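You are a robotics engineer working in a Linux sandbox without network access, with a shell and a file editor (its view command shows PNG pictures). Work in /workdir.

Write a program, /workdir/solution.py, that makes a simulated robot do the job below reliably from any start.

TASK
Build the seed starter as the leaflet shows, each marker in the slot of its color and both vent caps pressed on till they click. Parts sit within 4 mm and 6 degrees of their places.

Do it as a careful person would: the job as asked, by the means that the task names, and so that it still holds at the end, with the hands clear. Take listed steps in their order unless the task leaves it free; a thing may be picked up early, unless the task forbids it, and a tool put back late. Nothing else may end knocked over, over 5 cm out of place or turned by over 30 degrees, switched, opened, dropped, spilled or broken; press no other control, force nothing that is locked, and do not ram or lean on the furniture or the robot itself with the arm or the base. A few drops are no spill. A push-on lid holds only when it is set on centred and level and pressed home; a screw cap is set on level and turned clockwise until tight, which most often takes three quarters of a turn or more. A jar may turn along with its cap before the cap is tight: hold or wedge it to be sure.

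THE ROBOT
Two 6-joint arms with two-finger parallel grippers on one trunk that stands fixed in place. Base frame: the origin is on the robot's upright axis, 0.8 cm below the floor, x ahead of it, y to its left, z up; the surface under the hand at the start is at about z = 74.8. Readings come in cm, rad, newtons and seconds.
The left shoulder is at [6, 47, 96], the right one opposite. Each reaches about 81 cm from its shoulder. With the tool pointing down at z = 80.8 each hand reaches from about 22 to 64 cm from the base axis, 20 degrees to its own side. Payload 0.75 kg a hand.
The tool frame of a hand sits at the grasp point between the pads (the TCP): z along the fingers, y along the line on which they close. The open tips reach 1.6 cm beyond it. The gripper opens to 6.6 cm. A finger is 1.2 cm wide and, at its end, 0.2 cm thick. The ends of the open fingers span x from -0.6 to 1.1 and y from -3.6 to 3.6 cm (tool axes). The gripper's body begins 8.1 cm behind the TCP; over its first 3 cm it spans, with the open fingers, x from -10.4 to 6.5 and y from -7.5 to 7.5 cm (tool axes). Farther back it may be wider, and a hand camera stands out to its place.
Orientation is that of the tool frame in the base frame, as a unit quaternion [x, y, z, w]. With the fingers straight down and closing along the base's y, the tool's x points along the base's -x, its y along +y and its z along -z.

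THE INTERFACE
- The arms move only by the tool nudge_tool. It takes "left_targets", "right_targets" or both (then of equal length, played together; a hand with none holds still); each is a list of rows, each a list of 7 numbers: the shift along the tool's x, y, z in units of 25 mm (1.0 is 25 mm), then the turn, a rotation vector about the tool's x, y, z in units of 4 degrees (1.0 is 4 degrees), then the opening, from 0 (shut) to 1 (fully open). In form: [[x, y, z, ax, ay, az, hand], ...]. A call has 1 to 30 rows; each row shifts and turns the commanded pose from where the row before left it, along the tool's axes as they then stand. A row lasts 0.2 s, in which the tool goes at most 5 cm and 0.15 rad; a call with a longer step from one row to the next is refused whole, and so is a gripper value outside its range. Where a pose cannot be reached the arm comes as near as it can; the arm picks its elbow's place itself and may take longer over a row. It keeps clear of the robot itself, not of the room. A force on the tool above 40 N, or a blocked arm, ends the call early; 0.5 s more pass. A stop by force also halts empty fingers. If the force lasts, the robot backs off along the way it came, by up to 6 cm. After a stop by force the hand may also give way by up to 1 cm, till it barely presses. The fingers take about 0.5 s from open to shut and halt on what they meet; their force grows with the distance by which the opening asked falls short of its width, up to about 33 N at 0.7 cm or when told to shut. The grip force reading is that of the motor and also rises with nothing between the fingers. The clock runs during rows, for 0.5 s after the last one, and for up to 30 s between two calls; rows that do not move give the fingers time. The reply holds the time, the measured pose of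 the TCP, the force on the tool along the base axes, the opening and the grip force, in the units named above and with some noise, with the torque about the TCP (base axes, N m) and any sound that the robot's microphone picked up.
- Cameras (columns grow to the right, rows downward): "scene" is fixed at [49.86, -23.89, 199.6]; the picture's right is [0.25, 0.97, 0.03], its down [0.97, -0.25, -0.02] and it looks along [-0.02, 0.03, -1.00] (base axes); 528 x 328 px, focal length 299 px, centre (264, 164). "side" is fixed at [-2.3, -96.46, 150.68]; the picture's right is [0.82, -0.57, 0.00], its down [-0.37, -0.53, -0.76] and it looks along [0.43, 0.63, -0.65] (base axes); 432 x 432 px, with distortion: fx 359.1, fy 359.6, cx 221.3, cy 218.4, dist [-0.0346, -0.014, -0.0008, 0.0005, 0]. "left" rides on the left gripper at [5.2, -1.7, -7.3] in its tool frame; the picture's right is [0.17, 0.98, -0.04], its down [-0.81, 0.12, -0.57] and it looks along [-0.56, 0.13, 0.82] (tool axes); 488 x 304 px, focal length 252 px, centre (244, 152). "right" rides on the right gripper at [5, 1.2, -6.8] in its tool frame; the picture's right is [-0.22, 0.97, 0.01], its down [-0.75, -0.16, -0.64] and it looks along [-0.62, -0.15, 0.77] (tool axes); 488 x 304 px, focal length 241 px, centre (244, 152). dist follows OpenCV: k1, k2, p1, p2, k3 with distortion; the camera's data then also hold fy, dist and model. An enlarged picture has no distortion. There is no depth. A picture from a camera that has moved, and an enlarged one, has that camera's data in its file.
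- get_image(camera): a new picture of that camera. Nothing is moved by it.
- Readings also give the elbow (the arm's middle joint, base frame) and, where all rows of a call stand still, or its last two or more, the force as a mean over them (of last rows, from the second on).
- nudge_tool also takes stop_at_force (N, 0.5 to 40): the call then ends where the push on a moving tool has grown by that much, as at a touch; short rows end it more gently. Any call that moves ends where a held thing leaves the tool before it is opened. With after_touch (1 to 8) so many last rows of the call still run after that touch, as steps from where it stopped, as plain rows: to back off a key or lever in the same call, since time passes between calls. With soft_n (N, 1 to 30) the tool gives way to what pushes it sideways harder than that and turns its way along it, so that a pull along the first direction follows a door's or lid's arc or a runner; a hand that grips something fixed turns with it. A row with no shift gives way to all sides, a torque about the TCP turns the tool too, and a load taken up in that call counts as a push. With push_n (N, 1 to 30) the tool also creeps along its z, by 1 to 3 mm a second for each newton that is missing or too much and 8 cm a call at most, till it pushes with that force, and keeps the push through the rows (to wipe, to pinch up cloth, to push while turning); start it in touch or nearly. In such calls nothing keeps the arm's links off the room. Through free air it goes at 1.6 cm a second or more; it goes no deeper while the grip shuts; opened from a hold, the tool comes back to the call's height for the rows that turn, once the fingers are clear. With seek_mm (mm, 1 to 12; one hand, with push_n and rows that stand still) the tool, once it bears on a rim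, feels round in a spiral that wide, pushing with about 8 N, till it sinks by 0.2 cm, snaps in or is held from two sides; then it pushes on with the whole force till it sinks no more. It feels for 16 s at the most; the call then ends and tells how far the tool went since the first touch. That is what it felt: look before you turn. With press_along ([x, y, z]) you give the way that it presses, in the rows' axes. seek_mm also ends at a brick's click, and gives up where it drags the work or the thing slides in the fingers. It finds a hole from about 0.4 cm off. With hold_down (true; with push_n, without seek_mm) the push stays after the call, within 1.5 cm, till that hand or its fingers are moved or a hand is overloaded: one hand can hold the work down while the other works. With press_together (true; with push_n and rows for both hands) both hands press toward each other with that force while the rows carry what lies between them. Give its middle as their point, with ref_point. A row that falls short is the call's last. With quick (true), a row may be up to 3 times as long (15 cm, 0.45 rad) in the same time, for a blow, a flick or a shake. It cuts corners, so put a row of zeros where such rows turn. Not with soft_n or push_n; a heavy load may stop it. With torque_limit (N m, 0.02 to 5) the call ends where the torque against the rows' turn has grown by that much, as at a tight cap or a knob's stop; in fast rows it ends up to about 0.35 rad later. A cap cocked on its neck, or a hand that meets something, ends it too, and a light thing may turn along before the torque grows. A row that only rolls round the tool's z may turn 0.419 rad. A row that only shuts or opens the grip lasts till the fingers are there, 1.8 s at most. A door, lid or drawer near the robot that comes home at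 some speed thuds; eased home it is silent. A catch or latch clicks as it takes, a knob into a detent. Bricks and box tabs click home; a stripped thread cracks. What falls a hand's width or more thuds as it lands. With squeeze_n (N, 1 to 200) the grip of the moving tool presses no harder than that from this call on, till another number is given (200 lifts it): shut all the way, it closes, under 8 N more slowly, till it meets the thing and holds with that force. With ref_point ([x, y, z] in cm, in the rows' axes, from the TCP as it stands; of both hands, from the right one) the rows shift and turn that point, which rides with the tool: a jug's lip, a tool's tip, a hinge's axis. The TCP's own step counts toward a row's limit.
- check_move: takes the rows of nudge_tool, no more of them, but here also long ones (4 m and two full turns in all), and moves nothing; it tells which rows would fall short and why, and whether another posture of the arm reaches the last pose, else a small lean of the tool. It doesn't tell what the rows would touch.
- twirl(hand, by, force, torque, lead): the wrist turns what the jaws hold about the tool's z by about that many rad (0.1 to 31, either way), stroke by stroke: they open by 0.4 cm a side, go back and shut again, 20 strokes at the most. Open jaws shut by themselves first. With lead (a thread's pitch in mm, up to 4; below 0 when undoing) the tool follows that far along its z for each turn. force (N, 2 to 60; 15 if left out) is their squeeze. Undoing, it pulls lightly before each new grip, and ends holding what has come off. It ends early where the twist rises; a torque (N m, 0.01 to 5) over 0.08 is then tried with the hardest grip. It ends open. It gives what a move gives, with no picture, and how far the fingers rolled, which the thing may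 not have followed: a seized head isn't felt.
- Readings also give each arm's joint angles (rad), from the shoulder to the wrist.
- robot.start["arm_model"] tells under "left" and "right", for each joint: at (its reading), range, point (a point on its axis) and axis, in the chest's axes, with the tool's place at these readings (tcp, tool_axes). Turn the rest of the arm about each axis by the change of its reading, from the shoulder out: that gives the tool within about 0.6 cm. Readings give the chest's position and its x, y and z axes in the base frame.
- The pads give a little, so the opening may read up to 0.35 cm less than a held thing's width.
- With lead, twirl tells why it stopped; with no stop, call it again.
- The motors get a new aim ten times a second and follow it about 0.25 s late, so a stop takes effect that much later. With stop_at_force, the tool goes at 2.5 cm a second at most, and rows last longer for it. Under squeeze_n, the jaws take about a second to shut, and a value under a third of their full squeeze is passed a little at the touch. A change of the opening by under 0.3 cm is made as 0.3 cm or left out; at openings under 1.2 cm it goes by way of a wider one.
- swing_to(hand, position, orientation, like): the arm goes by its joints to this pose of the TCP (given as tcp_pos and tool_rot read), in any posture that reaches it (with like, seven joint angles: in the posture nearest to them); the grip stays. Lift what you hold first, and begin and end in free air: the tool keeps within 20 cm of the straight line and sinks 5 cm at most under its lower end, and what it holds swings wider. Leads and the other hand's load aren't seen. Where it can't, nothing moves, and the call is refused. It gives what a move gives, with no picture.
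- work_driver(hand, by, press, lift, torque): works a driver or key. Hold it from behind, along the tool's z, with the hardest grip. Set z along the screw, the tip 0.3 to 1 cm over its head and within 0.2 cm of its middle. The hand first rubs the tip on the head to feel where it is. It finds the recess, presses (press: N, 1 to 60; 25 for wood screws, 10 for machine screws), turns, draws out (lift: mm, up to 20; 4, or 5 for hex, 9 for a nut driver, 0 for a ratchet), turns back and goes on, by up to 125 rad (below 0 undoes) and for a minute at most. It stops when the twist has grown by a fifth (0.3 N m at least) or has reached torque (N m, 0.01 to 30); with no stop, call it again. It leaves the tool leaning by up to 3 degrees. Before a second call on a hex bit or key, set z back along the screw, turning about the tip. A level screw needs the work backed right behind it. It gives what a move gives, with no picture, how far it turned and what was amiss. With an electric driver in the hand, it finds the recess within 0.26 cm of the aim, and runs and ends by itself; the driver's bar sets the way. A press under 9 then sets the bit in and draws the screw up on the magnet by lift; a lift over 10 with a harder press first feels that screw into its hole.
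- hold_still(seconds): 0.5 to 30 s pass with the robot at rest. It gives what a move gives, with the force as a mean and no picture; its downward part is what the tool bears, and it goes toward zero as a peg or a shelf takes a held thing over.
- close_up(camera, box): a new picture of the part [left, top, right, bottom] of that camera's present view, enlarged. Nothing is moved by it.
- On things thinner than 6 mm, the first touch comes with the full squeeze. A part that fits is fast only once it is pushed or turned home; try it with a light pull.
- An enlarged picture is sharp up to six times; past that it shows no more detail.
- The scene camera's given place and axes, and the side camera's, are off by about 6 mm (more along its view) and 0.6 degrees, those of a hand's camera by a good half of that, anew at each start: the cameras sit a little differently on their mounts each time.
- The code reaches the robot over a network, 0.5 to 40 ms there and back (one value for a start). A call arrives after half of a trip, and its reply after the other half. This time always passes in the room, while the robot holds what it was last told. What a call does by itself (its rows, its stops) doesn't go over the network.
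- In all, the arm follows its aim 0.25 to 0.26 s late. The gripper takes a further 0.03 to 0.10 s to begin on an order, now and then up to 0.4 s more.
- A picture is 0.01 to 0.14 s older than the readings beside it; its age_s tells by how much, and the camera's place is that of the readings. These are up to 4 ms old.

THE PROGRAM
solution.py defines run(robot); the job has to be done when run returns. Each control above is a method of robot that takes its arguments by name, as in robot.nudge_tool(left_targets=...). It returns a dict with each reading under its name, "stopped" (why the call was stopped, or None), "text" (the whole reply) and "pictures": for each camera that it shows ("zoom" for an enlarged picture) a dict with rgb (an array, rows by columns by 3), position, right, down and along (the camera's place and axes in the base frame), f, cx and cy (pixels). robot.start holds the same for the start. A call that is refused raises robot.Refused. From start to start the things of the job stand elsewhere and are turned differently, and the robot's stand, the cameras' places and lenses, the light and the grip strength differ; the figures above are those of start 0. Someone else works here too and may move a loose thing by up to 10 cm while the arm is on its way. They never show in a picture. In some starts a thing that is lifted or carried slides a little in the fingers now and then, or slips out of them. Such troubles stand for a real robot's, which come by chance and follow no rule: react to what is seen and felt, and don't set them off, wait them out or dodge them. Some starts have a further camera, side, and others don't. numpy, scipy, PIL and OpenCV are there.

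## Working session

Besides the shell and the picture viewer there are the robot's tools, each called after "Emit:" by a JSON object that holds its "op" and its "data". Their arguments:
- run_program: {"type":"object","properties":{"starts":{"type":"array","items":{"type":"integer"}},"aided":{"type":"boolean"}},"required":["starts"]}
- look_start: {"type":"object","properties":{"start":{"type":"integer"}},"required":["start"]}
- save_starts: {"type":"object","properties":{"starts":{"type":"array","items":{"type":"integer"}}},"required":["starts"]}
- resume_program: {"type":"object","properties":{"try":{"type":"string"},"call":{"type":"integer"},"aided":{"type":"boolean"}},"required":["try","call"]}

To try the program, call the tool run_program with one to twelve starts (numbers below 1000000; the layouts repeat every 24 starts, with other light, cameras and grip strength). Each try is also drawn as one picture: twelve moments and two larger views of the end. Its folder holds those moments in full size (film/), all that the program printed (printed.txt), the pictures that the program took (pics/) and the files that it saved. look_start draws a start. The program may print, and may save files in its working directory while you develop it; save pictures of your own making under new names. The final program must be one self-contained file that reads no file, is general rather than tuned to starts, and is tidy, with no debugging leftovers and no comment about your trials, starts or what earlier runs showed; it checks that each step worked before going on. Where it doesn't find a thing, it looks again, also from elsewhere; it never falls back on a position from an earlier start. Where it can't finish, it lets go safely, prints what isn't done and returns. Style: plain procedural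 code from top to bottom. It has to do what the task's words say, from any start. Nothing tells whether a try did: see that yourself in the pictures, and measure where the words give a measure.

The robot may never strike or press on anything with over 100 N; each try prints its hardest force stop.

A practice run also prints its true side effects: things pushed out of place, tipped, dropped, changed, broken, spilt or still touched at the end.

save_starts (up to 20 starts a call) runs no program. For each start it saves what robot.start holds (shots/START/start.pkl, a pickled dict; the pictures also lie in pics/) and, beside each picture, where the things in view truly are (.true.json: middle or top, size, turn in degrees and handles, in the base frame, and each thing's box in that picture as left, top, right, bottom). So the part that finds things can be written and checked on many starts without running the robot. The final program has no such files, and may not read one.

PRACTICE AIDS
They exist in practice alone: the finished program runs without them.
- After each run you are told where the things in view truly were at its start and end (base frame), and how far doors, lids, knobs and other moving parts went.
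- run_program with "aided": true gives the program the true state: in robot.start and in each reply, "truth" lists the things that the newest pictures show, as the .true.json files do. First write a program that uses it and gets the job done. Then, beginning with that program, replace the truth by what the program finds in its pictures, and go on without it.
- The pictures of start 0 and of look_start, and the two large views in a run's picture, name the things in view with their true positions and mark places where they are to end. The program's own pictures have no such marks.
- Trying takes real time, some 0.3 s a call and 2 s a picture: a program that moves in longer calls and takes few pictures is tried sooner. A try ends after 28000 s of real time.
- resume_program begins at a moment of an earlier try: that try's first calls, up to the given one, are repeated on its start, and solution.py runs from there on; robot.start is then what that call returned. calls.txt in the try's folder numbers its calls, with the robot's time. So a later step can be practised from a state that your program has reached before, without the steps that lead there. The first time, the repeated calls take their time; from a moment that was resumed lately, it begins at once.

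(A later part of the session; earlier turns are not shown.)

Emit:
{"op": "run_program", "data": {"starts": [74,79,80,82,84,85], "aided": true}}

```text
start 74: the program ran to its end; ended at 1846 s after 1063 calls; force stops 0; side effects: none; picture: runs/044_start74/film.png
truly, at the start (base frame, cm): water reservoir middle [44.3, -9.4, 76.0], turned -110.0 degrees; deck leg middle [37.9, -52.7, 77.0], turned 111.0 degrees; deck leg middle [31.4, -1.4, 77.0], turned -83.0 degrees; deck leg middle [26.9, -25.6, 77.0], turned -137.0 degrees; deck leg middle [35.9, -26.1, 77.0], turned -24.0 degrees; pot deck middle [66.0, 20.7, 75.8], turned 1.0 degrees; sown pot middle [40.2, 8.8, 77.5], turned -101.0 degrees; tomato marker middle [32.7, -42.6, 78.0], turned -105.0 degrees; sown pot middle [35.1, 30.2, 77.5], turned 158.0 degrees; squash marker middle [35.7, -31.3, 78.0], turned -105.0 degrees; sown pot middle [31.7, 17.2, 77.5], turned -30.0 degrees; basil marker middle [30.5, -50.0, 78.0], turned -105.0 degrees; sown pot middle [61.4, -16.8, 77.5], turned 52.0 degrees; carrot marker middle [34.7, -35.0, 78.0], turned -105.0 degrees; sown pot middle [31.3, 6.8, 77.5], turned 161.0 degrees; radish marker middle [31.5, -46.3, 78.0], turned -103.0 degrees
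truly, at the end (base frame, cm): water reservoir middle [43.4, -8.0, 76.0], turned -87.0 degrees; deck leg middle [39.5, 1.8, 77.4], turned 138.0 degrees; deck leg middle [46.1, 2.2, 77.4], turned -149.0 degrees; deck leg middle [40.6, -18.1, 77.4], turned 139.0 degrees; deck leg middle [47.3, -17.8, 77.4], turned 16.0 degrees; pot deck middle [43.4, -7.9, 79.9], turned -87.0 degrees; sown pot middle [46.8, -7.7, 77.9], turned -60.0 degrees; tomato marker middle [49.9, -1.2, 81.7], turned 93.0 degrees; sown pot middle [46.5, -1.4, 77.9], turned -42.0 degrees; squash marker middle [50.3, -7.5, 81.7], turned -87.0 degrees; sown pot middle [39.7, -1.8, 77.9], turned -60.0 degrees; basil marker middle [50.7, -13.8, 81.7], turned -87.0 degrees; sown pot middle [47.1, -13.9, 77.9], turned 48.0 degrees; carrot marker middle [36.2, -2.0, 81.7], turned -87.0 degrees; sown pot middle [40.4, -14.4, 77.9], turned 138.0 degrees; radish marker middle [37.0, -8.3, 81.7], turned -87.0 degrees
The seed starter is built.

start 79: the program ran to its end; ended at 723 s after 419 calls; force stops 0; side effects: none; picture: runs/044_start79/film.png
truly, at the start (base frame, cm): water reservoir middle [52.9, 4.1, 74.8], turned -90.0 degrees; deck leg middle [39.4, -19.2, 76.0], turned 117.0 degrees; deck leg middle [36.0, 5.1, 76.0], turned -166.0 degrees; deck leg middle [55.8, -36.5, 76.0], turned 68.0 degrees; deck leg middle [55.9, -22.7, 76.0], turned -45.0 degrees; pot deck middle [63.4, 39.0, 74.6], turned 94.0 degrees; sown pot middle [38.4, 12.5, 76.5], turned 94.0 degrees; tomato marker middle [44.3, -27.3, 77.0], turned -98.0 degrees; sown pot middle [42.0, 44.2, 76.5], turned -40.0 degrees; squash marker middle [45.9, -14.7, 77.0], turned -98.0 degrees; sown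 pot middle [32.5, 46.8, 76.5], turned 127.0 degrees; basil marker middle [42.8, -35.7, 77.0], turned -98.0 degrees; sown pot middle [45.2, 22.0, 76.5], turned -147.0 degrees; carrot marker middle [45.4, -18.9, 77.0], turned -98.0 degrees; sown pot middle [68.9, 11.7, 76.5], turned 131.0 degrees; radish marker middle [43.4, -31.5, 77.0], turned -98.0 degrees
truly, at the end (base frame, cm): water reservoir middle [40.2, 2.7, 74.8], turned -91.0 degrees; deck leg middle [43.7, -8.2, 76.4], turned 143.0 degrees; deck leg middle [36.4, -8.2, 76.4], turned -152.0 degrees; deck leg middle [44.1, 13.6, 76.4], turned 159.0 degrees; deck leg middle [36.8, 13.7, 76.4], turned 15.0 degrees; pot deck middle [40.3, 2.7, 79.1], turned 89.0 degrees; sown pot middle [40.0, 30.1, 76.5], turned 95.0 degrees; tomato marker middle [44.3, -27.3, 77.0], turned -98.0 degrees; sown pot middle [42.0, 44.2, 76.5], turned -40.0 degrees; squash marker middle [45.9, -14.7, 77.0], turned -98.0 degrees; sown pot middle [32.5, 46.8, 76.5], turned 127.0 degrees; basil marker middle [42.8, -35.7, 77.0], turned -98.0 degrees; sown pot middle [45.2, 22.0, 76.5], turned -147.0 degrees; carrot marker middle [45.4, -18.9, 77.0], turned -98.0 degrees; sown pot middle [74.6, 18.9, 75.6], turned -97.0 degrees; radish marker middle [43.4, -31.5, 77.0], turned -98.0 degrees
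Not built in: 6 x pot, 6 x marker, 1 x dome, 2 x cap

start 80: the program ran to its end; ended at 1327 s after 894 calls; force stops 0; side effects: none; picture: runs/044_start80/film.png
truly, at the start (base frame, cm): water reservoir middle [48.0, 0.6, 75.2], turned 70.0 degrees; deck leg middle [66.0, -8.4, 76.2], turned 91.0 degrees; deck leg middle [63.1, -4.2, 76.2], turned -112.0 degrees; deck leg middle [27.1, -15.5, 76.2], turned 146.0 degrees; pot deck middle [67.1, 28.9, 75.0], turned 174.0 degrees; sown pot middle [31.7, 18.9, 76.7], turned -94.0 degrees; tomato marker middle [28.8, -34.2, 77.2], turned -103.0 degrees; sown pot middle [49.8, 26.7, 76.7], turned 62.0 degrees; squash marker middle [32.0, -22.7, 77.2], turned -106.0 degrees; sown pot middle [34.4, 8.6, 76.7], turned 105.0 degrees; basil marker middle [26.6, -41.9, 77.2], turned -106.0 degrees; sown pot middle [36.1, 31.0, 76.7], turned 0.0 degrees; carrot marker middle [31.0, -26.6, 77.2], turned -106.0 degrees; sown pot middle [39.8, 20.6, 76.7], turned -75.0 degrees; radish marker middle [27.7, -38.1, 77.2], turned -106.0 degrees; sown pot middle [43.7, 33.4, 76.7], turned 76.0 degrees
truly, at the end (base frame, cm): water reservoir middle [38.4, -0.3, 75.2], turned 69.0 degrees; deck leg middle [38.8, 10.6, 76.6], turned 149.0 degrees; deck leg middle [45.2, 8.2, 76.6], turned -84.0 degrees; deck leg middle [31.6, -8.6, 76.6], turned 167.0 degrees; deck leg middle [38.0, -11.0, 76.6], turned 131.0 degrees; pot deck middle [38.5, -0.2, 79.2], turned 69.0 degrees; sown pot middle [44.1, 4.5, 77.1], turned -102.0 degrees; tomato marker middle [29.7, -3.7, 81.0], turned -111.0 degrees; sown pot middle [33.0, -5.0, 77.1], turned 6.0 degrees; squash marker middle [31.9, 2.3, 81.1],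 turned -111.0 degrees; sown pot middle [41.8, -1.5, 77.1], turned 69.0 degrees; basil marker middle [34.5, 7.9, 81.1], turned 69.0 degrees; sown pot middle [39.4, -7.4, 77.1], turned -155.0 degrees; carrot marker middle [42.9, -8.7, 81.0], turned -111.0 degrees; sown pot middle [37.6, 7.0, 77.1], turned 165.0 degrees; radish marker middle [44.7, -2.5, 81.0], turned -111.0 degrees
The seed starter is built.

start 82: the program ran to its end; ended at 1302 s after 835 calls; force stops 0; side effects: none; picture: runs/044_start82/film.png
truly, at the start (base frame, cm): water reservoir middle [53.7, -4.3, 75.9], turned 5.0 degrees; deck leg middle [28.1, -4.4, 77.0], turned 173.0 degrees; deck leg middle [46.1, -35.0, 77.0], turned -37.0 degrees; deck leg middle [58.5, -19.6, 77.0], turned -146.0 degrees; deck leg middle [43.4, -42.3, 77.0], turned -15.0 degrees; pot deck middle [58.5, 38.0, 75.7], turned -114.0 degrees; sown pot middle [41.1, 45.4, 77.5], turned -17.0 degrees; tomato marker middle [35.0, -34.9, 78.0], turned -89.0 degrees; sown pot middle [35.8, 20.8, 77.5], turned 112.0 degrees; squash marker middle [34.8, -22.7, 78.0], turned -89.0 degrees; sown pot middle [50.7, 10.8, 77.5], turned 56.0 degrees; basil marker middle [34.9, -43.0, 78.0], turned -89.0 degrees; sown pot middle [35.7, 33.2, 77.5], turned 33.0 degrees; carrot marker middle [34.9, -26.7, 78.0], turned -89.0 degrees; sown pot middle [35.4, 10.6, 77.5], turned -76.0 degrees; radish marker middle [34.8, -38.9, 78.0], turned -89.0 degrees
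truly, at the end (base frame, cm): water reservoir middle [35.7, -5.9, 75.9], turned -85.0 degrees; deck leg middle [38.3, 4.8, 77.4], turned -128.0 degrees; deck leg middle [31.3, 4.2, 77.4], turned 24.0 degrees; deck leg middle [40.0, -16.1, 77.4], turned -95.0 degrees; deck leg middle [33.0, -16.7, 77.4], turned 50.0 degrees; pot deck middle [35.8, -5.9, 80.0], turned 95.0 degrees; sown pot middle [39.3, -5.7, 77.9], turned -86.0 degrees; tomato marker middle [29.6, -13.0, 81.9], turned -85.0 degrees; sown pot middle [39.7, -12.2, 77.9], turned -111.0 degrees; squash marker middle [28.6, -6.5, 81.9], turned -85.0 degrees; sown pot middle [32.7, -12.7, 77.9], turned 62.0 degrees; basil marker middle [28.5, 0.1, 81.9], turned -85.0 degrees; sown pot middle [32.2, -6.2, 77.9], turned -142.0 degrees; carrot marker middle [43.0, -11.9, 81.9], turned -85.0 degrees; sown pot middle [38.8, 0.9, 77.9], turned -58.0 degrees; radish marker middle [42.5, -5.4, 81.9], turned -85.0 degrees
The seed starter is built.

start 84: the program ran to its end; ended at 1231 s after 809 calls; force stops 0; side effects: none; picture: runs/044_start84/film.png
truly, at the start (base frame, cm): water reservoir middle [43.6, 2.5, 75.3], turned 78.0 degrees; deck leg middle [57.3, 0.2, 76.4], turned 120.0 degrees; deck leg middle [22.7, -40.8, 76.4], turned 55.0 degrees; deck leg middle [26.4, -6.7, 76.4], turned 32.0 degrees; deck leg middle [35.2, -15.2, 76.4], turned 79.0 degrees; pot deck middle [69.5, 40.8, 75.2], turned -92.0 degrees; sown pot middle [49.2, 31.6, 76.9], turned -20.0 degrees; tomato marker middle [27.0, -25.6, 77.4], turned -101.0 degrees; sown pot middle [51.0, 43.1, 76.9], turned 33.0 degrees; squash marker middle [29.3, -13.6, 77.4], turned -101.0 degrees; sown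 pot middle [52.3, 18.8, 76.9], turned 134.0 degrees; basil marker middle [25.2, -33.6, 77.4], turned -101.0 degrees; sown pot middle [36.4, 27.0, 76.9], turned -125.0 degrees; carrot marker middle [28.6, -17.6, 77.4], turned -101.0 degrees; sown pot middle [45.6, 21.4, 76.9], turned 49.0 degrees; radish marker middle [26.0, -29.6, 77.4], turned -101.0 degrees
truly, at the end (base frame, cm): water reservoir middle [40.7, 1.5, 75.3], turned 44.0 degrees; deck leg middle [50.6, 6.3, 76.8], turned 122.0 degrees; deck leg middle [35.7, -8.4, 76.8], turned -36.0 degrees; deck leg middle [45.8, 11.3, 76.8], turned 54.0 degrees; deck leg middle [30.8, -3.3, 76.8], turned 74.0 degrees; pot deck middle [40.8, 1.5, 79.4], turned -136.0 degrees; sown pot middle [33.5, -0.6, 77.3], turned -5.0 degrees; tomato marker middle [50.3, 1.2, 81.3], turned -136.0 degrees; sown pot middle [43.1, -1.0, 77.3], turned -37.0 degrees; squash marker middle [45.5, -3.4, 81.3], turned -136.0 degrees; sown pot middle [38.4, -5.6, 77.3], turned 89.0 degrees; basil marker middle [41.1, -8.2, 81.3], turned 44.0 degrees; sown pot middle [43.1, 8.6, 77.3], turned -157.0 degrees; carrot marker middle [40.9, 11.0, 81.3], turned 44.0 degrees; sown pot middle [48.0, 3.5, 77.3], turned 179.0 degrees; radish marker middle [36.1, 6.4, 81.3], turned -136.0 degrees
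The seed starter is built.

start 85: the program ran to its end; ended at 656 s after 428 calls; force stops 0; side effects: none; picture: runs/044_start85/film.png
truly, at the start (base frame, cm): water reservoir middle [41.1, -14.9, 74.7], turned -106.0 degrees; deck leg middle [23.4, -32.4, 75.7], turned 53.0 degrees; deck leg middle [23.6, -35.8, 75.7], turned -65.0 degrees; deck leg middle [54.9, -16.7, 75.7], turned -100.0 degrees; deck leg middle [56.6, -19.5, 75.7], turned -71.0 degrees; pot deck middle [64.0, 17.3, 74.5], turned 108.0 degrees; sown pot middle [43.3, 10.4, 76.2], turned -73.0 degrees; tomato marker middle [28.1, -40.6, 76.6], turned -97.0 degrees; sown pot middle [40.2, 30.2, 76.2], turned 10.0 degrees; squash marker middle [29.5, -28.8, 76.6], turned -97.0 degrees; sown pot middle [35.8, 17.2, 76.2], turned 19.0 degrees; basil marker middle [26.9, -48.4, 76.6], turned -97.0 degrees; sown pot middle [61.6, -12.8, 76.2], turned -80.0 degrees; carrot marker middle [29.1, -32.8, 76.6], turned -97.0 degrees; sown pot middle [32.3, 5.9, 76.2], turned -119.0 degrees; radish marker middle [27.3, -44.5, 76.6], turned -97.0 degrees
truly, at the end (base frame, cm): water reservoir middle [35.0, -11.8, 74.7], turned -100.0 degrees; deck leg middle [29.9, -21.1, 76.1], turned 17.0 degrees; deck leg middle [36.5, -22.4, 76.1], turned -119.0 degrees; deck leg middle [40.1, -2.4, 76.1], turned -1.0 degrees; deck leg middle [33.4, -1.1, 76.1], turned -19.0 degrees; pot deck middle [35.1, -11.7, 78.6], turned 80.0 degrees; sown pot middle [43.2, 9.9, 76.2], turned -70.0 degrees; tomato marker middle [28.1, -40.6, 76.6], turned -97.0 degrees; sown pot middle [30.7, -17.4, 76.5], turned -60.0 degrees; squash marker middle [29.5, -28.8, 76.6], turned -97.0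 degrees; sown pot middle [35.5, 17.1, 76.2], turned 17.0 degrees; basil marker middle [26.9, -48.4, 76.6], turned -97.0 degrees; sown pot middle [61.6, -12.8, 76.2], turned -80.0 degrees; carrot marker middle [29.1, -32.8, 76.6], turned -97.0 degrees; sown pot middle [32.3, 5.9, 76.2], turned -119.0 degrees; radish marker middle [27.3, -44.5, 76.6], turned -97.0 degrees
Not built in: 5 x pot, 6 x marker, 1 x dome, 2 x cap
```

```bash
cd /workdir; ./s 044
```

```text
74: | | | resR> | legL.f legR.f legR.f legR.f | decL. | potL. potL[DROP@278][place!@280] | potR. potR[SLIP@325][set_down!@326] | potL. potL[DROP@374][place!@376] | potL. potR. | potR.fsss[nohome@486].f.f.f.f.f.ffs.ff.f.fff[place!@618] | | | potR> potR[PICK!@687] | potR. | redR.. yelR.. limR. pinR. bluR. oraR. | domR.f. | capR..pp(snap)p capR..pp(snap)p 2487s The seed starter is built.
79: | | | potL> legR> capR> capR> resR> | legR.f legR.f legR.f legR.f | decL. | potL[DROP@304][place!@306] | | | | | | | | | 818s Not built in: 6 x pot, 6 x marker, 1 x dome, 2 x cap
80: | | | potR> resR> | legR.f legR.f legR.ff legR.f | decL. | potL[DROP@287](thud)[place!@289] | potL. potL. potL[DROP@359][place!@361] | potL> potL. potL. potL. potR. | bluR. limR. pinR[nohome@586]..... redRs. oraR. yelRs. | domR.f | capL..pp(snap)p capR..p(snap)p 1555s The seed starter is built.
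82: | | | capR> capL> resR> | legL.f legR.f legR. legR. | resR> | decL. | potL.[place!@332] | potR. potR[DROP@375][place!@377] | potL. potL. potL[DROP@448][place!@450] | potR. potLs. potL. | bluR. limR. pinR. redR. oraR. yelR. | domR.f | capR..pp(snap)p capL..p(snap)p 1523s The seed starter is built.
84: | | | | resR> | legR. legR.ff legR.f legL. | decL. | potL. potL[DROP@304][place!@306] | potL> potL. potL. potL[DROP@397][place!@399] | potL.[place!@443] | potL. potL. potL. | oraR. redR. pinR. limR. bluR. yelR. | domR.fs | capL..(snap)p capL.f.pp(snap)p 1457s The seed starter is built.
85: | | | capR> resR> | legR.ff legR.f legR.ff legR.ff | decL. | potL. potL[DROP@295][place!@297] | | | | | | | | | 775s Not built in: 5 x pot, 6 x marker, 1 x dome, 2 x cap
```

```bash
cd /workdir && wc -l src/*.py && ./s 044 && cat mk
```

```text
   289 src/a_motion.py
   148 src/b_shapes.py
   213 src/c_vision.py
   255 src/d_survey.py
   372 src/e_plan.py
    53 src/f_travel.py
   214 src/g_look.py
   118 src/h_calib.py
   518 src/i_job.py
    15 src/y_run.py
   107 src/z_log.py
  2302 total
74: | | | resR> | legL.f legR.f legR.f legR.f | decL. | potL. potL[DROP@278][place!@280] | potR. potR[SLIP@325][set_down!@326] | potL. potL[DROP@374][place!@376] | potL. potR. | potR.fsss[nohome@486].f.f.f.f.f.ffs.ff.f.fff[place!@618] | | | potR> potR[PICK!@687] | potR. | redR.. yelR.. limR. pinR. bluR. oraR. | domR.f. | capR..pp(snap)p capR..pp(snap)p 2487s The seed starter is built.
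79: | | | potL> legR> capR> capR> resR> | legR.f legR.f legR.f legR.f | decL. | potL[DROP@304][place!@306] | | | | | | | | | 818s Not built in: 6 x pot, 6 x marker, 1 x dome, 2 x cap
80: | | | potR> resR> | legR.f legR.f legR.ff legR.f | decL. | potL[DROP@287](thud)[place!@289] | potL. potL. potL[DROP@359][place!@361] | potL> potL. potL. potL. potR. | bluR. limR. pinR[nohome@586]..... redRs. oraR. yelRs. | domR.f | capL..pp(snap)p capR..p(snap)p 1555s The seed starter is built.
82: | | | capR> capL> resR> | legL.f legR.f legR. legR. | resR> | decL. | potL.[place!@332] | potR. potR[DROP@375][place!@377] | potL. potL. potL[DROP@448][place!@450] | potR. potLs. potL. | bluR. limR. pinR. redR. oraR. yelR. | domR.f | capR..pp(snap)p capL..p(snap)p 1523s The seed starter is built.
84: | | | | resR> | legR. legR.ff legR.f legL. | decL. | potL. potL[DROP@304][place!@306] | potL> potL. potL. potL[DROP@397][place!@399] | potL.[place!@443] | potL. potL. potL. | oraR. redR. pinR. limR. bluR. yelR. | domR.fs | capL..(snap)p capL.f.pp(snap)p 1457s The seed starter is built.
85: | | | capR> resR> | legR.ff legR.f legR.ff legR.ff | decL. | potL. potL[DROP@295][place!@297] | | | | | | | | | 775s Not built in: 5 x pot, 6 x marker, 1 x dome, 2 x cap
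#!/bin/bash
# mk [RUN_START CALL]...: with arguments, the program resumes from the world noted at that call; UNTIL=kind stops there
cd /workdir; cat src/[a-y]_*.py src/z_log.py > solution.py
if [ -n "$1" ]; then python3 - "$@" >> solution.py <<'P'
import sys,pickle,zlib,base64
sys.path.insert(0,'/workdir/dev')
from paints import *
R={}
for r,call in zip(sys.argv[1::2],sys.argv[2::2]):
    run,L=load(r.replace('_','_start'));call=int(call)
    w=pickle.loads([w for n,w in L['worlds'] if n==call][-1])
    sc=dict(L['start']['pictures']['scene']);sc['rgb']=sc['rgb']*0
    j,v=list(views(run,L))[1];v=v();w1=wat(L,j+12);contrast_maps(v);learn_paints(w1,v)
    w['paints']={k:np.uint8(x*20+.5) for k,x in w1['paints'].items()}
    R[[c['r']['clock'] for c in L['log'][:call] if 'clock' in c.get('r',{})][-1]]=(pickle.dumps(w),sc,L['start']['arm_model'])
print('_RES=%r'%base64.b64encode(zlib.compress(pickle.dumps(R))))
print('''_R=_pickle.loads(__import__('zlib').decompress(__import__('base64').b64decode(_RES)));_run2=run
def run(robot):
    _G['w'],sc,am=_R[min(_R,key=lambda t:abs(t-robot.start['clock']))];_G['start']=dict(pictures=dict(scene=sc),arm_model=am)
    if 'left_tcp_pos' not in robot.start:_G['start']=dict(robot.hold_still(seconds=.5),**_G['start'])
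    _run2(robot)
def get_bearings(world):
    w=_pickle.loads(_G['w']);world['scene']['place']=w.pop('eye');_G['world']=world
    for a,b in zip(world['arms'],w.pop('arms')):a.update(b);take_readings(a,a['robot'].start);a['view']=dict(make_picture(a['robot'].get_image(camera=a['side'])['pictures'][a['side']]),place=a['mount'])
    world.update(w);world['paints']={k:np.float32(x/20) for k,x in w['paints'].items()};map_room(world,None);world['top']=widened(paint(np.zeros(MAP_CELLS,np.uint8),world['corners'],1),.6);return True''')
P
fi
[ -n "$UNTIL" ] && cat >> solution.py <<P
@_wrap('fill_seats')
def _(f, world, kind):
    if kind == '$UNTIL': raise world['robot'].Refused('enough')
    f(world, kind)
P
[ -n "$DROPS" ] && echo "_DROPS.update($DROPS)" >> solution.py
python3 -m pyflakes solution.py 2>/dev/null | grep -v "redefinition\|_" | head; python3 -c "import ast;ast.parse(open('/workdir/solution.py').read())"
```

```bash
cd /workdir && cat src/i_job.py
```

```text
# ---------------------------------------------------------------- taking and setting parts

SQUEEZE = {"pot": 20}
# How far above its seat a part may come to rest and still be in, and the offsets of one try after another.
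GAPS = {"leg": 0.4, "deck": 0.35, "pot": 1.4, "marker": 0.7, "dome": 0.22, "cap": 0.4}
SCATTER = 0.1 * np.array([(0, 0), (0, 0), (1, 0), (-1, 0), (0, 0.8), (0, -0.8), (0, 0), (2, 0), (-2, 0), (1, 0.8), (-1, -0.8),
                          (-1, 0.8), (1, -0.8), (3, 0), (-3, 0), (0, 1.6), (0, -1.6)])
STIFFNESS = np.array([43, 280, 227, 10, 80, 10]) * 100.0


def spot(world, arm, thing, radius):
    """Measure a loose thing with the hand's camera. Tells whether it is there."""
    T, kind = thing["pose"], thing["kind"]
    round_one = kind in AMOUNTS and tilt_of(T) < 0.2
    rise, tilt = (radius, radius / 10) if thing.get("fallen") else (0.3 if kind in LARGE else 0.12, 0.006)
    slack = (radius, radius, rise, tilt, tilt, 0.002 if round_one else 0.08)
    picture, shape = look(world, arm)[0], shape_of(world, thing)
    if kind == "marker" and not is_lying(thing):
        found = locate_marker(picture, showing(world, thing), T, *((1.5, 1.5) if radius > 1 else (0, 0.75)))
    else:
        turns = np.linspace(-0.04, 0.04, 5) * radius if kind in LARGE else (0.0,)
        found = locate_best(picture, shiny(shape) if radius < 1 else shape, T, slack, (radius / 3, radius), turns=turns,
                            pivot=pose(carry(T, (kind in ("pot", "marker")) * 4 * UP)))
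    if found["share"] > 0.45:
        thing["pose"] = found["pose"]
    return found["share"] > 0.45


def discard(world, thing):
    world["vacant"].append(thing["pose"])
    forget(world, thing)


def examine(world, thing):
    """Have a hand look at a small fallen thing from the side, since its height and slant hardly show from above."""
    middle = middle_of(world, thing)
    views = np.array([hand_pose(middle[:3, 3], yaw, lean) @ pose((-1.5, 0, -8)) for yaw in np.arange(0, 6.2, 0.26) for lean in (0.2, 0.5)])
    views[:, 2, 3] += (1 - headroom(height_maps(world)[2], views, np.vstack([HAND_BODY, finger_points(FULL_OPENING)]))).clip(0)
    costs = np.array([strain(arm, views).clip(0, 5) + shortfall(arm, views) + abs(views[:, :3, 0] @ middle[:3, 2]) for arm in world["arms"]])
    arm, found = world["arms"][costs.min(1).argmin()], {"share": 0}
    arm["opening"] = FULL_OPENING
    if travel(world, arm, views[costs.min(0).argmin()]):
        picture, ray = look(world, arm)[0], (world["scene"]["place"] - middle)[:3, 3]
        starts = [pose(ray / ray[2] * rise) @ middle @ swivel(pitch, 0) for rise in np.arange(-4, 1.6, 0.5)
                  for pitch in ((-0.4, -0.2, 0, 0.2, 0.4) if thing["kind"] == "marker" else (0,)) if middle[2, 3] + rise > world["table"] - 0.2]
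        found = max((locate([picture], shape_of(world, thing), T @ inv(middle) @ thing["pose"], (0.25, 0.25, 0.3, 0.1, 0.1, 0.05), 0.5, pivot=pose(T[:3, 3]))
                     for T in starts), key=merit)
        _say('EXAMINE', _name(thing), found["share"], found["count"], carry(found["pose"], 2.8 * UP), tilt_of(found["pose"]))
    if found["share"] < 0.5:
        discard(world, thing)
        return
    thing["pose"] = found["pose"]
    thing["pose"] = raised(thing["pose"], max(0, world["table"] - lumps_of(world, thing)[0][:, 2].min()))
    world["things"] = [other for other in world["things"] if other is thing or other.get("colour", "") != thing.get("colour")]
    world["racked"] = [colour for colour in world["racked"] if colour != thing.get("colour")]


def holding(arm, give=0.6):
    return arm["width"] > max(arm["gauge"] - give, 0.25 * arm["gauge"])


def clicked(arm):
    return arm["sounds"][-1:] not in ([], ["pop"])


def inspect_load(world, arm, pictures, sunk=False):
    """Measure how the load sits in the fingers; from then on it hides what lies behind it in these pictures."""
    tool, shape = tool_at(arm), shiny((showing if sunk else shape_of)(world, arm["load"]))
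    pinch, slack = tool @ pose(PINCH), np.array([0.08, 0.025, 0.06, 0.012, 0.05, 0.012])
    found = locate(pictures, shape, tool @ arm["hold"], slack, pivot=pinch)
    if arm["load"]["kind"] != "marker":
        slid = locate(pictures, shape, tool @ arm["hold"], 5 * slack, 1.2, np.arange(-0.4, 0.41, 0.05), 1, pinch)
        found = slid if slid["share"] > 0.65 and slid["count"] * slid["share"] > 1.4 * found["count"] * found["share"] else found
    elif not sunk:
        swung = [locate(pictures, shape, pinch @ swivel(turn, 1) @ pose(-PINCH) @ arm["hold"], slack, pivot=pinch) for turn in np.arange(-0.56, 0.6, 0.08)]
        found = max([found] + [other for other in swung if merit(other) > 1.05 * merit(found) + 2], key=merit)
    if found["share"] > 0.4:
        arm["hold"] = inv(tool) @ found["pose"]
    for picture in pictures:
        hide(picture, shape, tool @ arm["hold"])


def relax(arm):
    """Let the motors aim at where the joints are, so that the hand presses on nothing."""
    arm["direction"] = 0
    send(arm, [arm["q"] + lead(arm, arm["q"], 0)] * 2)


def press(arm, force):
    """Aim the motors so far beyond where the joints are that the pinch bears down with this force."""
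    nudged = carry_all(forward(arm, arm["q"] + 1e-3 * np.eye(6)), PINCH[None])[:, 0]
    give = -force * (nudged - carry(forward(arm, arm["q"]), PINCH))[:, 2] / 1e-3 / STIFFNESS
    aim = arm["q"] + lead(arm, arm["q"], np.clip(give / 0.004, -1, 1)) + give
    return send(arm, [*np.linspace(arm["aim"], aim, 7)[1:], aim])


def let_go(world, arm):
    """Open the jaws and back off; the load is noted where it was held."""
    thing, width = arm["load"], jaw_width(arm)
    relax(arm)
    if thing:
        thing["pose"], arm["load"] = tool_at(arm) @ arm["hold"], None
        world["things"].append(thing)
    set_grip(arm, width + 1.2)
    glide(arm, tool_at(arm) @ HOVER)
    return thing


def side_views(world, arm, tool, asides):
    """Tool poses beside this one, from which the camera sees what is between the jaws from the side."""
    heights, points = height_maps(world)[1], hand_points(world, arm)
    views = [tool @ pose((0, aside, -abs(aside) / 3)) for aside in asides]
    views = [raised(view, max(0, 0.8 - headroom(heights, view, points))) for view in views]
    return [view for view in views if np.isfinite(strain(arm, view))] or [tool]


def pick(world, plan):
    arm, thing, grip = plan["arm"], plan["thing"], plan["grip"]
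    arm["opening"] = min(plan["width"] + 1.8, FULL_OPENING)
    asides = (4, -4, 2, -2) if thing["kind"] == "marker" and not is_lying(thing) else ()
    if not travel(world, arm, side_views(world, arm, thing["pose"] @ grip @ HOVER, asides)[0]):
        return False
    for distance, radius in ((1.8, 2.0), (0.0, 0.5)):
        if not spot(world, arm, thing, radius):
            world["vacant"].append(thing["pose"])
            if not (built_on(world, thing) or thing.get("fallen")):
                forget(world, thing)
            return False
        if asides and distance:
            glide(arm, thing["pose"] @ grip @ HOVER)
        settle(arm, thing["pose"] @ grip @ pose(-distance * UP), 0.2 + distance / 10)
    if thing["kind"] == "marker" and is_lying(thing):
        press(arm, 4)
    set_grip(arm, 0.0, SQUEEZE.get(thing["kind"], 200))
    arm["gauge"] = plan["width"]
    if not holding(arm) or arm["width"] > arm["gauge"] + 0.3:
        let_go(world, arm)
        return False
    hold = inv(tool_at(arm)) @ thing["pose"]
    arm.update(load=thing, sounds=[], hold=pose(-carry(hold @ grip, PINCH) * [0, 1, 0]) @ hold)
    forget(world, thing)
    thing["fallen"] = False
    world["racked"] = [colour for colour in world["racked"] if colour != thing.get("colour")]
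    return True


def best_turn(world, arm, T, lift):
    """Among the poses that are like T for the load, the one to which this arm can best bring it as it is held."""
    options = T @ symmetries(arm["load"]["kind"])
    poses = options @ inv(arm["hold"])
    cost = hand_cost(arm, height_maps(world), poses, arm["gauge"] + 0.8, lift).clip(0, 20) + 20 * shortfall(arm, poses)
    return options[(cost + size(turn_of(inv(tool_at(arm)) @ poses)) / 10).argmin()]


def set_down(world, arm, T):
    """Stand the load on the table."""
    T = best_turn(world, arm, T, 3)
    if not (travel(world, arm, raised(T, 1.5) @ inv(arm["hold"])) and holding(arm, np.inf)):
        return False
    inspect_load(world, arm, look(world, arm))
    settle(arm, raised(T, 1) @ inv(arm["hold"]), 0.3)
    shift(arm, -(gap_to(arm, T) + 0.25) * UP)
    _say('   set', gap_to(arm, T), arm["force"].round())
    let_go(world, arm)["pose"] = T
    return True


def mouth_shape(world, thing):
    makers = {"leg": socket_shape, "pot": hole_shape, "cap": ring_shape}
    shape = slot_shape(thing["colour"]) if thing["kind"] == "marker" else makers[thing["kind"]]()
    return moved(shape, flat(0, 0, -SEATS[thing["kind"]][2] * world["scale"]), world["scale"])


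def spot_host(world, picture, host, seat):
    """Measure with a hand's camera the part that has this seat. Gives its level pose as that arm sees it, or None."""
    T = pose_of(host)
    hide_built(world, picture, host)
    found = locate_best(picture, with_pots(world, host), T, (1, 1, 0.2, 0.008, 0.008, 0.03), (0, 0.6, 1.5), pivot=T @ pose(seat[:3, 3]))
    return flat(*carry(found["pose"], seat[:3, 3]), yaw_of(found["pose"])) @ pose(-seat[:3, 3]) if found["share"] > 0.4 else None


def seat_from_hand(world, arm, host, seat, sunk=False):
    """Measure a small load and its seat with the hand's camera. Gives the seat's pose as this arm sees it, or None."""
    thing = arm["load"]
    wide, near = look(world, arm, carry(pose_of(host) @ seat, (SEATS[thing["kind"]][3] + 0.8) * UP))
    unscreened = dict(near, screens=[])
    inspect_load(world, arm, [wide, near], sunk)
    T = spot_host(world, wide, host, seat)
    if T is None:
        return None
    put(host, raised(T, (pose_of(host) - T)[2, 3]))
    hide_built(world, near, host)
    mouth = mouth_shape(world, thing)
    found = locate([near], mouth, T @ seat, (0.1, 0.1, 0.04, 0.001, 0.001, 0.003))
    target = found["pose"] if found["share"] > 0.5 else T @ seat
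    gaping = sunk and thing["kind"] == "marker" and locate([unscreened], mouth[-1:], target, [0.001] * 6)["share"] > 0.6
    return None if gaping else target


def scout(world, plan):
    """A large part will hide its seat from the hand that holds it, so that hand has a look at the seat beforehand."""
    arm, host = plan["arm"], host_for(world, plan["thing"]["kind"])
    views = raised(plan["place"] @ symmetries(plan["thing"]["kind"]) @ plan["grip"], 2) @ HOVER
    view = views[strain(arm, views).argmin()]
    view = next((T for T in (view @ pose((4, 0, -5)), view @ pose((2, 0, -2))) if np.isfinite(strain(arm, T))), view)
    T = spot_host(world, look(world, arm)[0], host, np.eye(4)) if travel(world, arm, view) else None
    arm["offset"] = np.eye(4) if T is None else T @ inv(pose_of(host))


def seat_from_above(world, arm, host, seat):
    """Measure a large load, and make sure from above that its seat has stayed. Gives the seat's pose as this arm sees it, or None."""
    inspect_load(world, arm, look(world, arm))
    held, before = tool_at(arm) @ arm["hold"], pose_of(host)
    picture = look_down(world, arm, before[:3, 3])
    hide(picture, [dict(part, corners=part["corners"] * 1.04) for part in shape_of(world, arm["load"])], held)
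    if not recheck(world, picture, host):
        return None
    if apart(before, pose_of(host)) < 0.4:
        put(host, before)
    return arm["offset"] @ pose_of(host) @ seat


def seat_through_dome(world, arm, host, seat):
    """Measure the held dome and, through it, the rims of the pots. Gives the seat's pose as this arm sees it."""
    picture = look(world, arm)[0]
    veiled = dict(picture, screens=list(picture["screens"]), tones={tone: 4 * likeness(picture, tone) for tone in ("clay", "dark")})
    inspect_load(world, arm, [picture])
    hide(veiled, [part for part in shape_of(world, arm["load"]) if part["tone"] == "green"], tool_at(arm) @ arm["hold"])
    found = locate_best(veiled, pot_rims(world, host), arm["offset"] @ pose_of(host), (0.4, 0.4, 0.05, 0.002, 0.002, 0.002), (0, 0.7))
    if found["share"] > 0.25:
        arm["offset"] = found["pose"] @ inv(pose_of(host))
    return arm["offset"] @ pose_of(host) @ seat


def gap_to(arm, target):
    return (tool_at(arm) @ arm["hold"] - target)[2, 3]


def feel_in(arm, force):
    """Push down and feel around until the load sinks into its seat."""
    send(arm, [arm["aim"]] * 3, push_n=force, seek_mm=3, press_along=(-tool_at(arm)[2, :3]).tolist())


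def miss_of(arm, target):
    return twist(inv(target) @ tool_at(arm) @ arm["hold"])


def home_in(world, arm, foot, mouth, tolerance):
    """Bring the foot, a pose in the tool's frame, a little way through the mouth.

    The hand comes down again and again along one slanting way, on which no joint turns back, till it stops right over the mouth.
    """
    goal = mouth @ inv(foot)
    reach = carry(goal, -arm["links"][2] * UP) - arm["shoulder"]
    outward = unit(reach * [1, 1, 0])
    sinking = outward * max(0, reach[2]) / size(reach[:2]) - UP
    way, drift = sinking + (outward + np.cross(UP, outward)) / 3, sinking + 0.12 * outward
    if not step_over(world, arm, pose(-1.3 * sinking) @ goal):
        return False
    for attempt, height in enumerate([0.8] + [0.35] * 11):
        start, *path = (angles_for(arm, pose(-height * drift - back * way) @ goal) for back in (0, 0.5, 1, 1, 0.67, 0.33, 0))
        if not follow(arm, path, start=start):
            return False
        left = (tool_at(arm) @ foot - mouth)[:3, 3]
        if size(left + left[2] * drift) < tolerance + 0.005 * attempt and 0.1 < left[2] < 0.6:
            done = shift(arm, (left[2] + 0.55) * sinking)
            _say('   pecks', attempt + 1, 'bite', twist(inv(mouth) @ tool_at(arm) @ foot)[:3], arm["force"].round())
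            return done
        if attempt > 1 and size(left) > 1.2:
            break
    _say('   NOT HOMED', attempt, left)
    return False


def lower_into(world, arm, target):
    """Set the load into its seat; if it lands on the rim, feel for the way in. Tells whether it is down."""
    kind = arm["load"]["kind"]
    depth = SEATS[kind][3] * world["scale"]
    if not ((kind == "dome" or step_over(world, arm, raised(target, APPROACH[kind]) @ inv(arm["hold"])))
            and home_in(world, arm, arm["hold"], raised(target, depth), 0.15 if kind == "pot" else 0.055)):
        return False
    if gap_to(arm, target) < depth - 0.25:
        glide(arm, raised(target, DROP.get(kind, 0) - 0.4) @ inv(arm["hold"]), stride=0.7, touching=True)
        _say('   down', miss_of(arm, target)[:3], arm["force"].round())
    for attempt in range(0 if kind == "marker" else 3):
        level = gap_to(arm, target)
        if holding(arm) and not clicked(arm) and level > GAPS[kind]:
            feel_in(arm, 10)
            _say('   felt', miss_of(arm, target), arm["force"].round())
            if gap_to(arm, target) > level - 0.15:
                break
    return clicked(arm) or gap_to(arm, target) < GAPS[kind]


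def lookout(world, arm, host, seat):
    """A tool pose near the seat at which the load leaves the seat, or the part that has it, in view."""
    thing, target = arm["load"], pose_of(host) @ seat
    goal = raised(target, APPROACH[thing["kind"]]) @ inv(arm["hold"])
    x, y = np.mgrid[-7:7.1, -7:7.1:0.5].reshape(2, -1)
    offsets = carry(swivel(yaw_of(target)), np.c_[x, y, 0 * x])
    options = flat(*offsets.T) @ goal
    cost = strain(arm, options).clip(0, 4) / 4 + shortfall(arm, options) + 0.5 * failed_near(arm, options, 1.5)
    if thing["kind"] in LARGE:
        cost += size(offsets - 7 * unit((arm["shoulder"] - goal[:3, 3]) * [1, 1, 0])) / 10 - size(offsets).clip(0, 7) / 5
    else:
        view = dict(arm["view"], screens=[])
        hide(view, finger_shape(arm["gauge"], 7.5) + moved(shape_of(world, thing), arm["hold"]), np.eye(4))
        pixels = project(view, carry_all(inv(options) @ target, np.vstack([part["corners"][::3] for part in mouth_shape(world, thing)])))
        shown = np.all([within(view, pixels, 15)] + [outside(screen, pixels) > 6 for screen in view["screens"]], axis=0)
        cost += 0.08 * size(offsets) - shown.mean(1) - 0.05 * (thing["kind"] == "marker") * np.sign(seat[1, 3]) * offsets @ pose_of(host)[:3, 1]
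    goal = options[cost.argmin()]
    return raised(goal, max(0, 0.8 - headroom(height_maps(world)[1], goal, hand_points(world, arm))))


def line_up(world, arm, host, seat):
    """Hold the load near its seat and measure both. Gives the seat's pose as this arm sees it, or None."""
    target, measure = None, seat_from_above if arm["load"]["kind"] in LARGE else seat_from_hand
    for _ in range(3):
        before = pose_of(host) @ seat @ inv(arm["hold"])
        if not (holding(arm) and step_over(world, arm, lookout(world, arm, host, seat))):
            return None
        target = measure(world, arm, host, seat)
        if target is None:
            arm["failures"].append(tool_at(arm))
            recheck(world, look_down(world, arm, pose_of(host)[:3, 3]), host, 12)
        elif apart(before, target @ inv(arm["hold"])) < 1:
            break
    if target is not None and arm["load"]["kind"] == "dome":
        near = all(step_over(world, arm, raised(target, height) @ inv(arm["hold"])) for height in (APPROACH["dome"], APPROACH["dome"] - 1.2))
        target = seat_through_dome(world, arm, host, seat) if near else None
    return target


def fits(kind, miss):
    """Whether a part at this pose, relative to its seat, is down in it."""
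    edge = 10 * tilt_of(miss) if kind in LARGE else 0
    return (size(carry(miss, SEATS[kind][3] * UP)[:2]) < (0.5 if kind in ("marker", "cap") else 0.9)
            and miss[2, 3] + edge < (0.42 if kind in LARGE else 0.7) and tilt_of(miss) < 0.2)


def is_seated(world, arm, host, seat, target):
    """Before letting go, make sure by sight that the load is down in its seat."""
    kind = arm["load"]["kind"]
    if kind == "deck":
        inspect_load(world, arm, look(world, arm))
    elif kind == "dome":
        target = seat_through_dome(world, arm, host, seat)
    elif kind == "marker":
        target = seat_from_hand(world, arm, host, seat, sunk=True)
    kind in AMOUNTS or _say('   seated', target is not None and miss_of(arm, target))
    return kind in AMOUNTS or (target is not None and fits(kind, inv(target) @ tool_at(arm) @ arm["hold"]))


def gapes(world, picture, thing, T):
    """Whether the seat at T shows the edges that this part would hide if it were in."""
    mouth = mouth_shape(world, thing)
    T = locate([picture], mouth, T, (0.1, 0.1, 0.04, 0.001, 0.001, 0.003))["pose"]
    _, pixels, normals, pieces = trace(picture, mouth, T, 2)
    behind = np.any([outside(silhouette(picture, T, part["corners"]), pixels) < -2 for part in showing(world, thing)], axis=0)
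    if behind.sum() < 3:
        return True
    gaps, falls = find_edges(picture, mouth, pixels[behind], normals[behind], pieces[behind], 2)
    return np.mean((falls > SHARP_EDGE) & (abs(gaps) < 1.5)) > 0.55


def confirm(world, arm, thing, host, seat):
    """Measure a part that the hand has let go, if need be from more sides. Tells whether it is in this seat.

    Legs and caps may hardly show against what is behind them; then it is enough that their seat is covered.
    """
    kind, shape, slack = thing["kind"], shiny(showing(world, thing)), (0.3, 0.3, 0.3, 0.04, 0.04, 0.04)
    for view in side_views(world, arm, tool_at(arm), (5, -5, -2.5, 2.5) if kind == "marker" else (0, 3.5, -3.5)):
        if apart(view, tool_at(arm)) > 1 and not glide(arm, view):
            continue
        picture = look(world, arm)[0]
        unscreened = dict(picture, screens=list(picture["screens"]))
        found = max((locate_best(picture, shape, thing["pose"] @ swivel(turn, 0), slack, (0, 0.7, 1.5, 3) if kind in LARGE else (0, 0.7))
                     for turn in ((0, -0.08, 0.08) if kind == "marker" else (0,))), key=merit)
        hide(picture, shape, found["pose"])
        T = arm["offset"] @ pose_of(host) if kind in LARGE else spot_host(world, picture, host, seat)
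        if T is not None:
            miss = inv(T @ seat) @ found["pose"]
            _say('   confirm', found["share"], miss[:3, 3], tilt_of(miss))
            seen = found["share"] > 0.52 and fits(kind, miss)
            if not gapes(world, unscreened, thing, T @ seat) if kind in ("leg", "cap") else seen:
                thing["pose"] = found["pose"] if seen else raised(T @ seat, 0.2)
                return True
    return False


def press_home(world, arm, cap, host, seat):
    """Press a cap with the shut fingertips. Tells whether it has clicked and has not popped off again."""
    opening, lookout_pose = arm["opening"], tool_at(arm)
    for _ in range(3):
        tip = np.array([0.3 - np.clip(5 * lookout_pose[2, 0], -0.5, 0.5), 0, 1.6])
        top = pose(carry(cap["pose"], 1.37 * world["scale"] * UP))
        set_grip(arm, 0.0)
        if home_in(world, arm, pose(tip, -turn_of(lookout_pose)), top, 0.1):
            for force in (8, 13, 18, 23, 28, 32):
                if (force > 8 and clicked(arm)) or not press(arm, force) or carry(tool_at(arm), tip)[2] < top[2, 3] - 1.1:
                    break
                _say('   pressed', carry(tool_at(arm), tip) - top[:3, 3], arm["force"].round())
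        relax(arm)
        glide(arm, raised(tool_at(arm), 1.5))
        arm["opening"] = opening
        glide(arm, lookout_pose)
        if not confirm(world, arm, cap, host, seat) or clicked(arm):
            break
    return clicked(arm)


def note_fall(world, thing):
    thing["fallen"] = True
    world["dropped"].add(thing["kind"])


def place(world, arm, number):
    """Build the load into the seat with this number. Tells whether that worked."""
    thing, kind = arm["load"], arm["load"]["kind"]
    host, misses = host_for(world, kind), 0
    for x, y in SCATTER[:None if kind == "marker" else 11]:
        frame = raised(pose_of(host), DROP.get(kind, 0))
        seat = inv(frame) @ best_turn(world, arm, frame @ seat_poses(world, kind)[number], APPROACH[kind])
        target = line_up(world, arm, host, seat)
        if target is None:
            misses += 1
            if misses > 2 or not (holding(arm) and find_stack(world, overview(world))):
                return False
            continue
        if (lower_into(world, arm, target @ flat(x, y, 0)) and is_seated(world, arm, host, seat, target)) or not holding(arm):
            let_go(world, arm)
            done = (confirm(world, arm, thing, host, seat) or clicked(arm)) and (kind != "cap" or press_home(world, arm, thing, host, seat))
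            if not done:
                note_fall(world, thing)
            elif suits(thing, number):
                thing.update(host=host, seat=seat, number=number)
            return done
        arm["failures"].append(target @ inv(arm["hold"]))
        relax(arm)
        glide(arm, raised(tool_at(arm), max(0, APPROACH[kind] - gap_to(arm, target))), stride=0.9)
    return False


def put_back(world, arm):
    """Stand whatever the hand still holds on the nearest free spot."""
    if arm["load"] and holding(arm, np.inf):
        maps = height_maps(world)
        spots = free_spots(world, arm["load"], maps)
        poses = spots[:, None] @ symmetries(arm["load"]["kind"]) @ inv(arm["hold"])
        cost = hand_cost(arm, maps, poses, arm["gauge"] + 1.8, 3).min(1).clip(0, 20) + size((spots - tool_at(arm))[:, :2, 3]) / 30
        if len(spots) and set_down(world, arm, spots[cost.argmin()]):
            return
        if holding(arm, np.inf):
            send(arm, [angles_for(arm, raised(tool_at(arm), world["table"] + 2 - tool_at(arm)[2, 3]))], stop_at_force=12)
    if arm["load"]:
        note_fall(world, let_go(world, arm))


def slide(world, arm, way):
    """Draw the load over the table."""
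    done = follow(arm, paced(arm, np.array([tool_at(arm), *(raised(way[1:], 0.25) @ inv(arm["hold"]))]), 0.9), touching=True)
    _say('   slid', twist(inv(way[-1]) @ tool_at(arm) @ arm["hold"]), arm["force"].round())
    glide(arm, raised(tool_at(arm), -0.3), touching=True)
    thing = let_go(world, arm)
    thing["pose"] = flat(*thing["pose"][:2, 3], world["table"], yaw_of(thing["pose"]))
    survey(world, overview(world))
    return done


def carry_out(world, plan):
    arm = plan["arm"]
    if plan["thing"]["kind"] in LARGE and "number" in plan:
        scout(world, plan)
    if not pick(world, plan):
        arm["failures"].append(plan["thing"]["pose"] @ plan["grip"])
        return False
    if "way" in plan:
        return slide(world, arm, plan["way"])
    T = plan["thing"]["pose"]
    done = glide(arm, pose(2.6 * (T[:3, 2] if tilt_of(T) < 1.2 else UP)) @ tool_at(arm), stride=0.9)
    if done:
        inspect_load(world, arm, look(world, arm))
        done = place(world, arm, plan["number"]) if "number" in plan else set_down(world, arm, plan["place"])
    if not done:
        put_back(world, arm)
    return done


def fill_seats(world, kind):
    """Build in parts of a kind until all are in or something goes wrong."""
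    sited = kind not in ("leg", "deck")
    for _ in range(24):
        plan = None if sited else plan_site(world)
        sited = not plan
        plan = plan or plan_next(world, kind)
        if not (plan and carry_out(world, plan) and open_seats(world, kind)):
            return


def due(world):
    """The kinds of parts that are still to be built in, in their order."""
    return [kind for kind in SEATS if open_seats(world, kind)]


def build(world):
    """Work through the leaflet. Before each step and after each mishap, look everything over anew."""
    rounds = dict.fromkeys(SEATS, 0)
    while due(world) and rounds[due(world)[0]] < 10:
        survey(world, overview(world))
        for thing in loose(world, "marker", *AMOUNTS):
            if thing.get("fallen") and thing["kind"] not in due(world)[1:] and (thing["kind"] != "marker" or is_lying(thing)):
                examine(world, thing)
        kind = due(world)[0]
        rounds[kind] += 1
        if world["stack seen"] and all_of(world, SEATS[kind][0]):
            fill_seats(world, kind)
```

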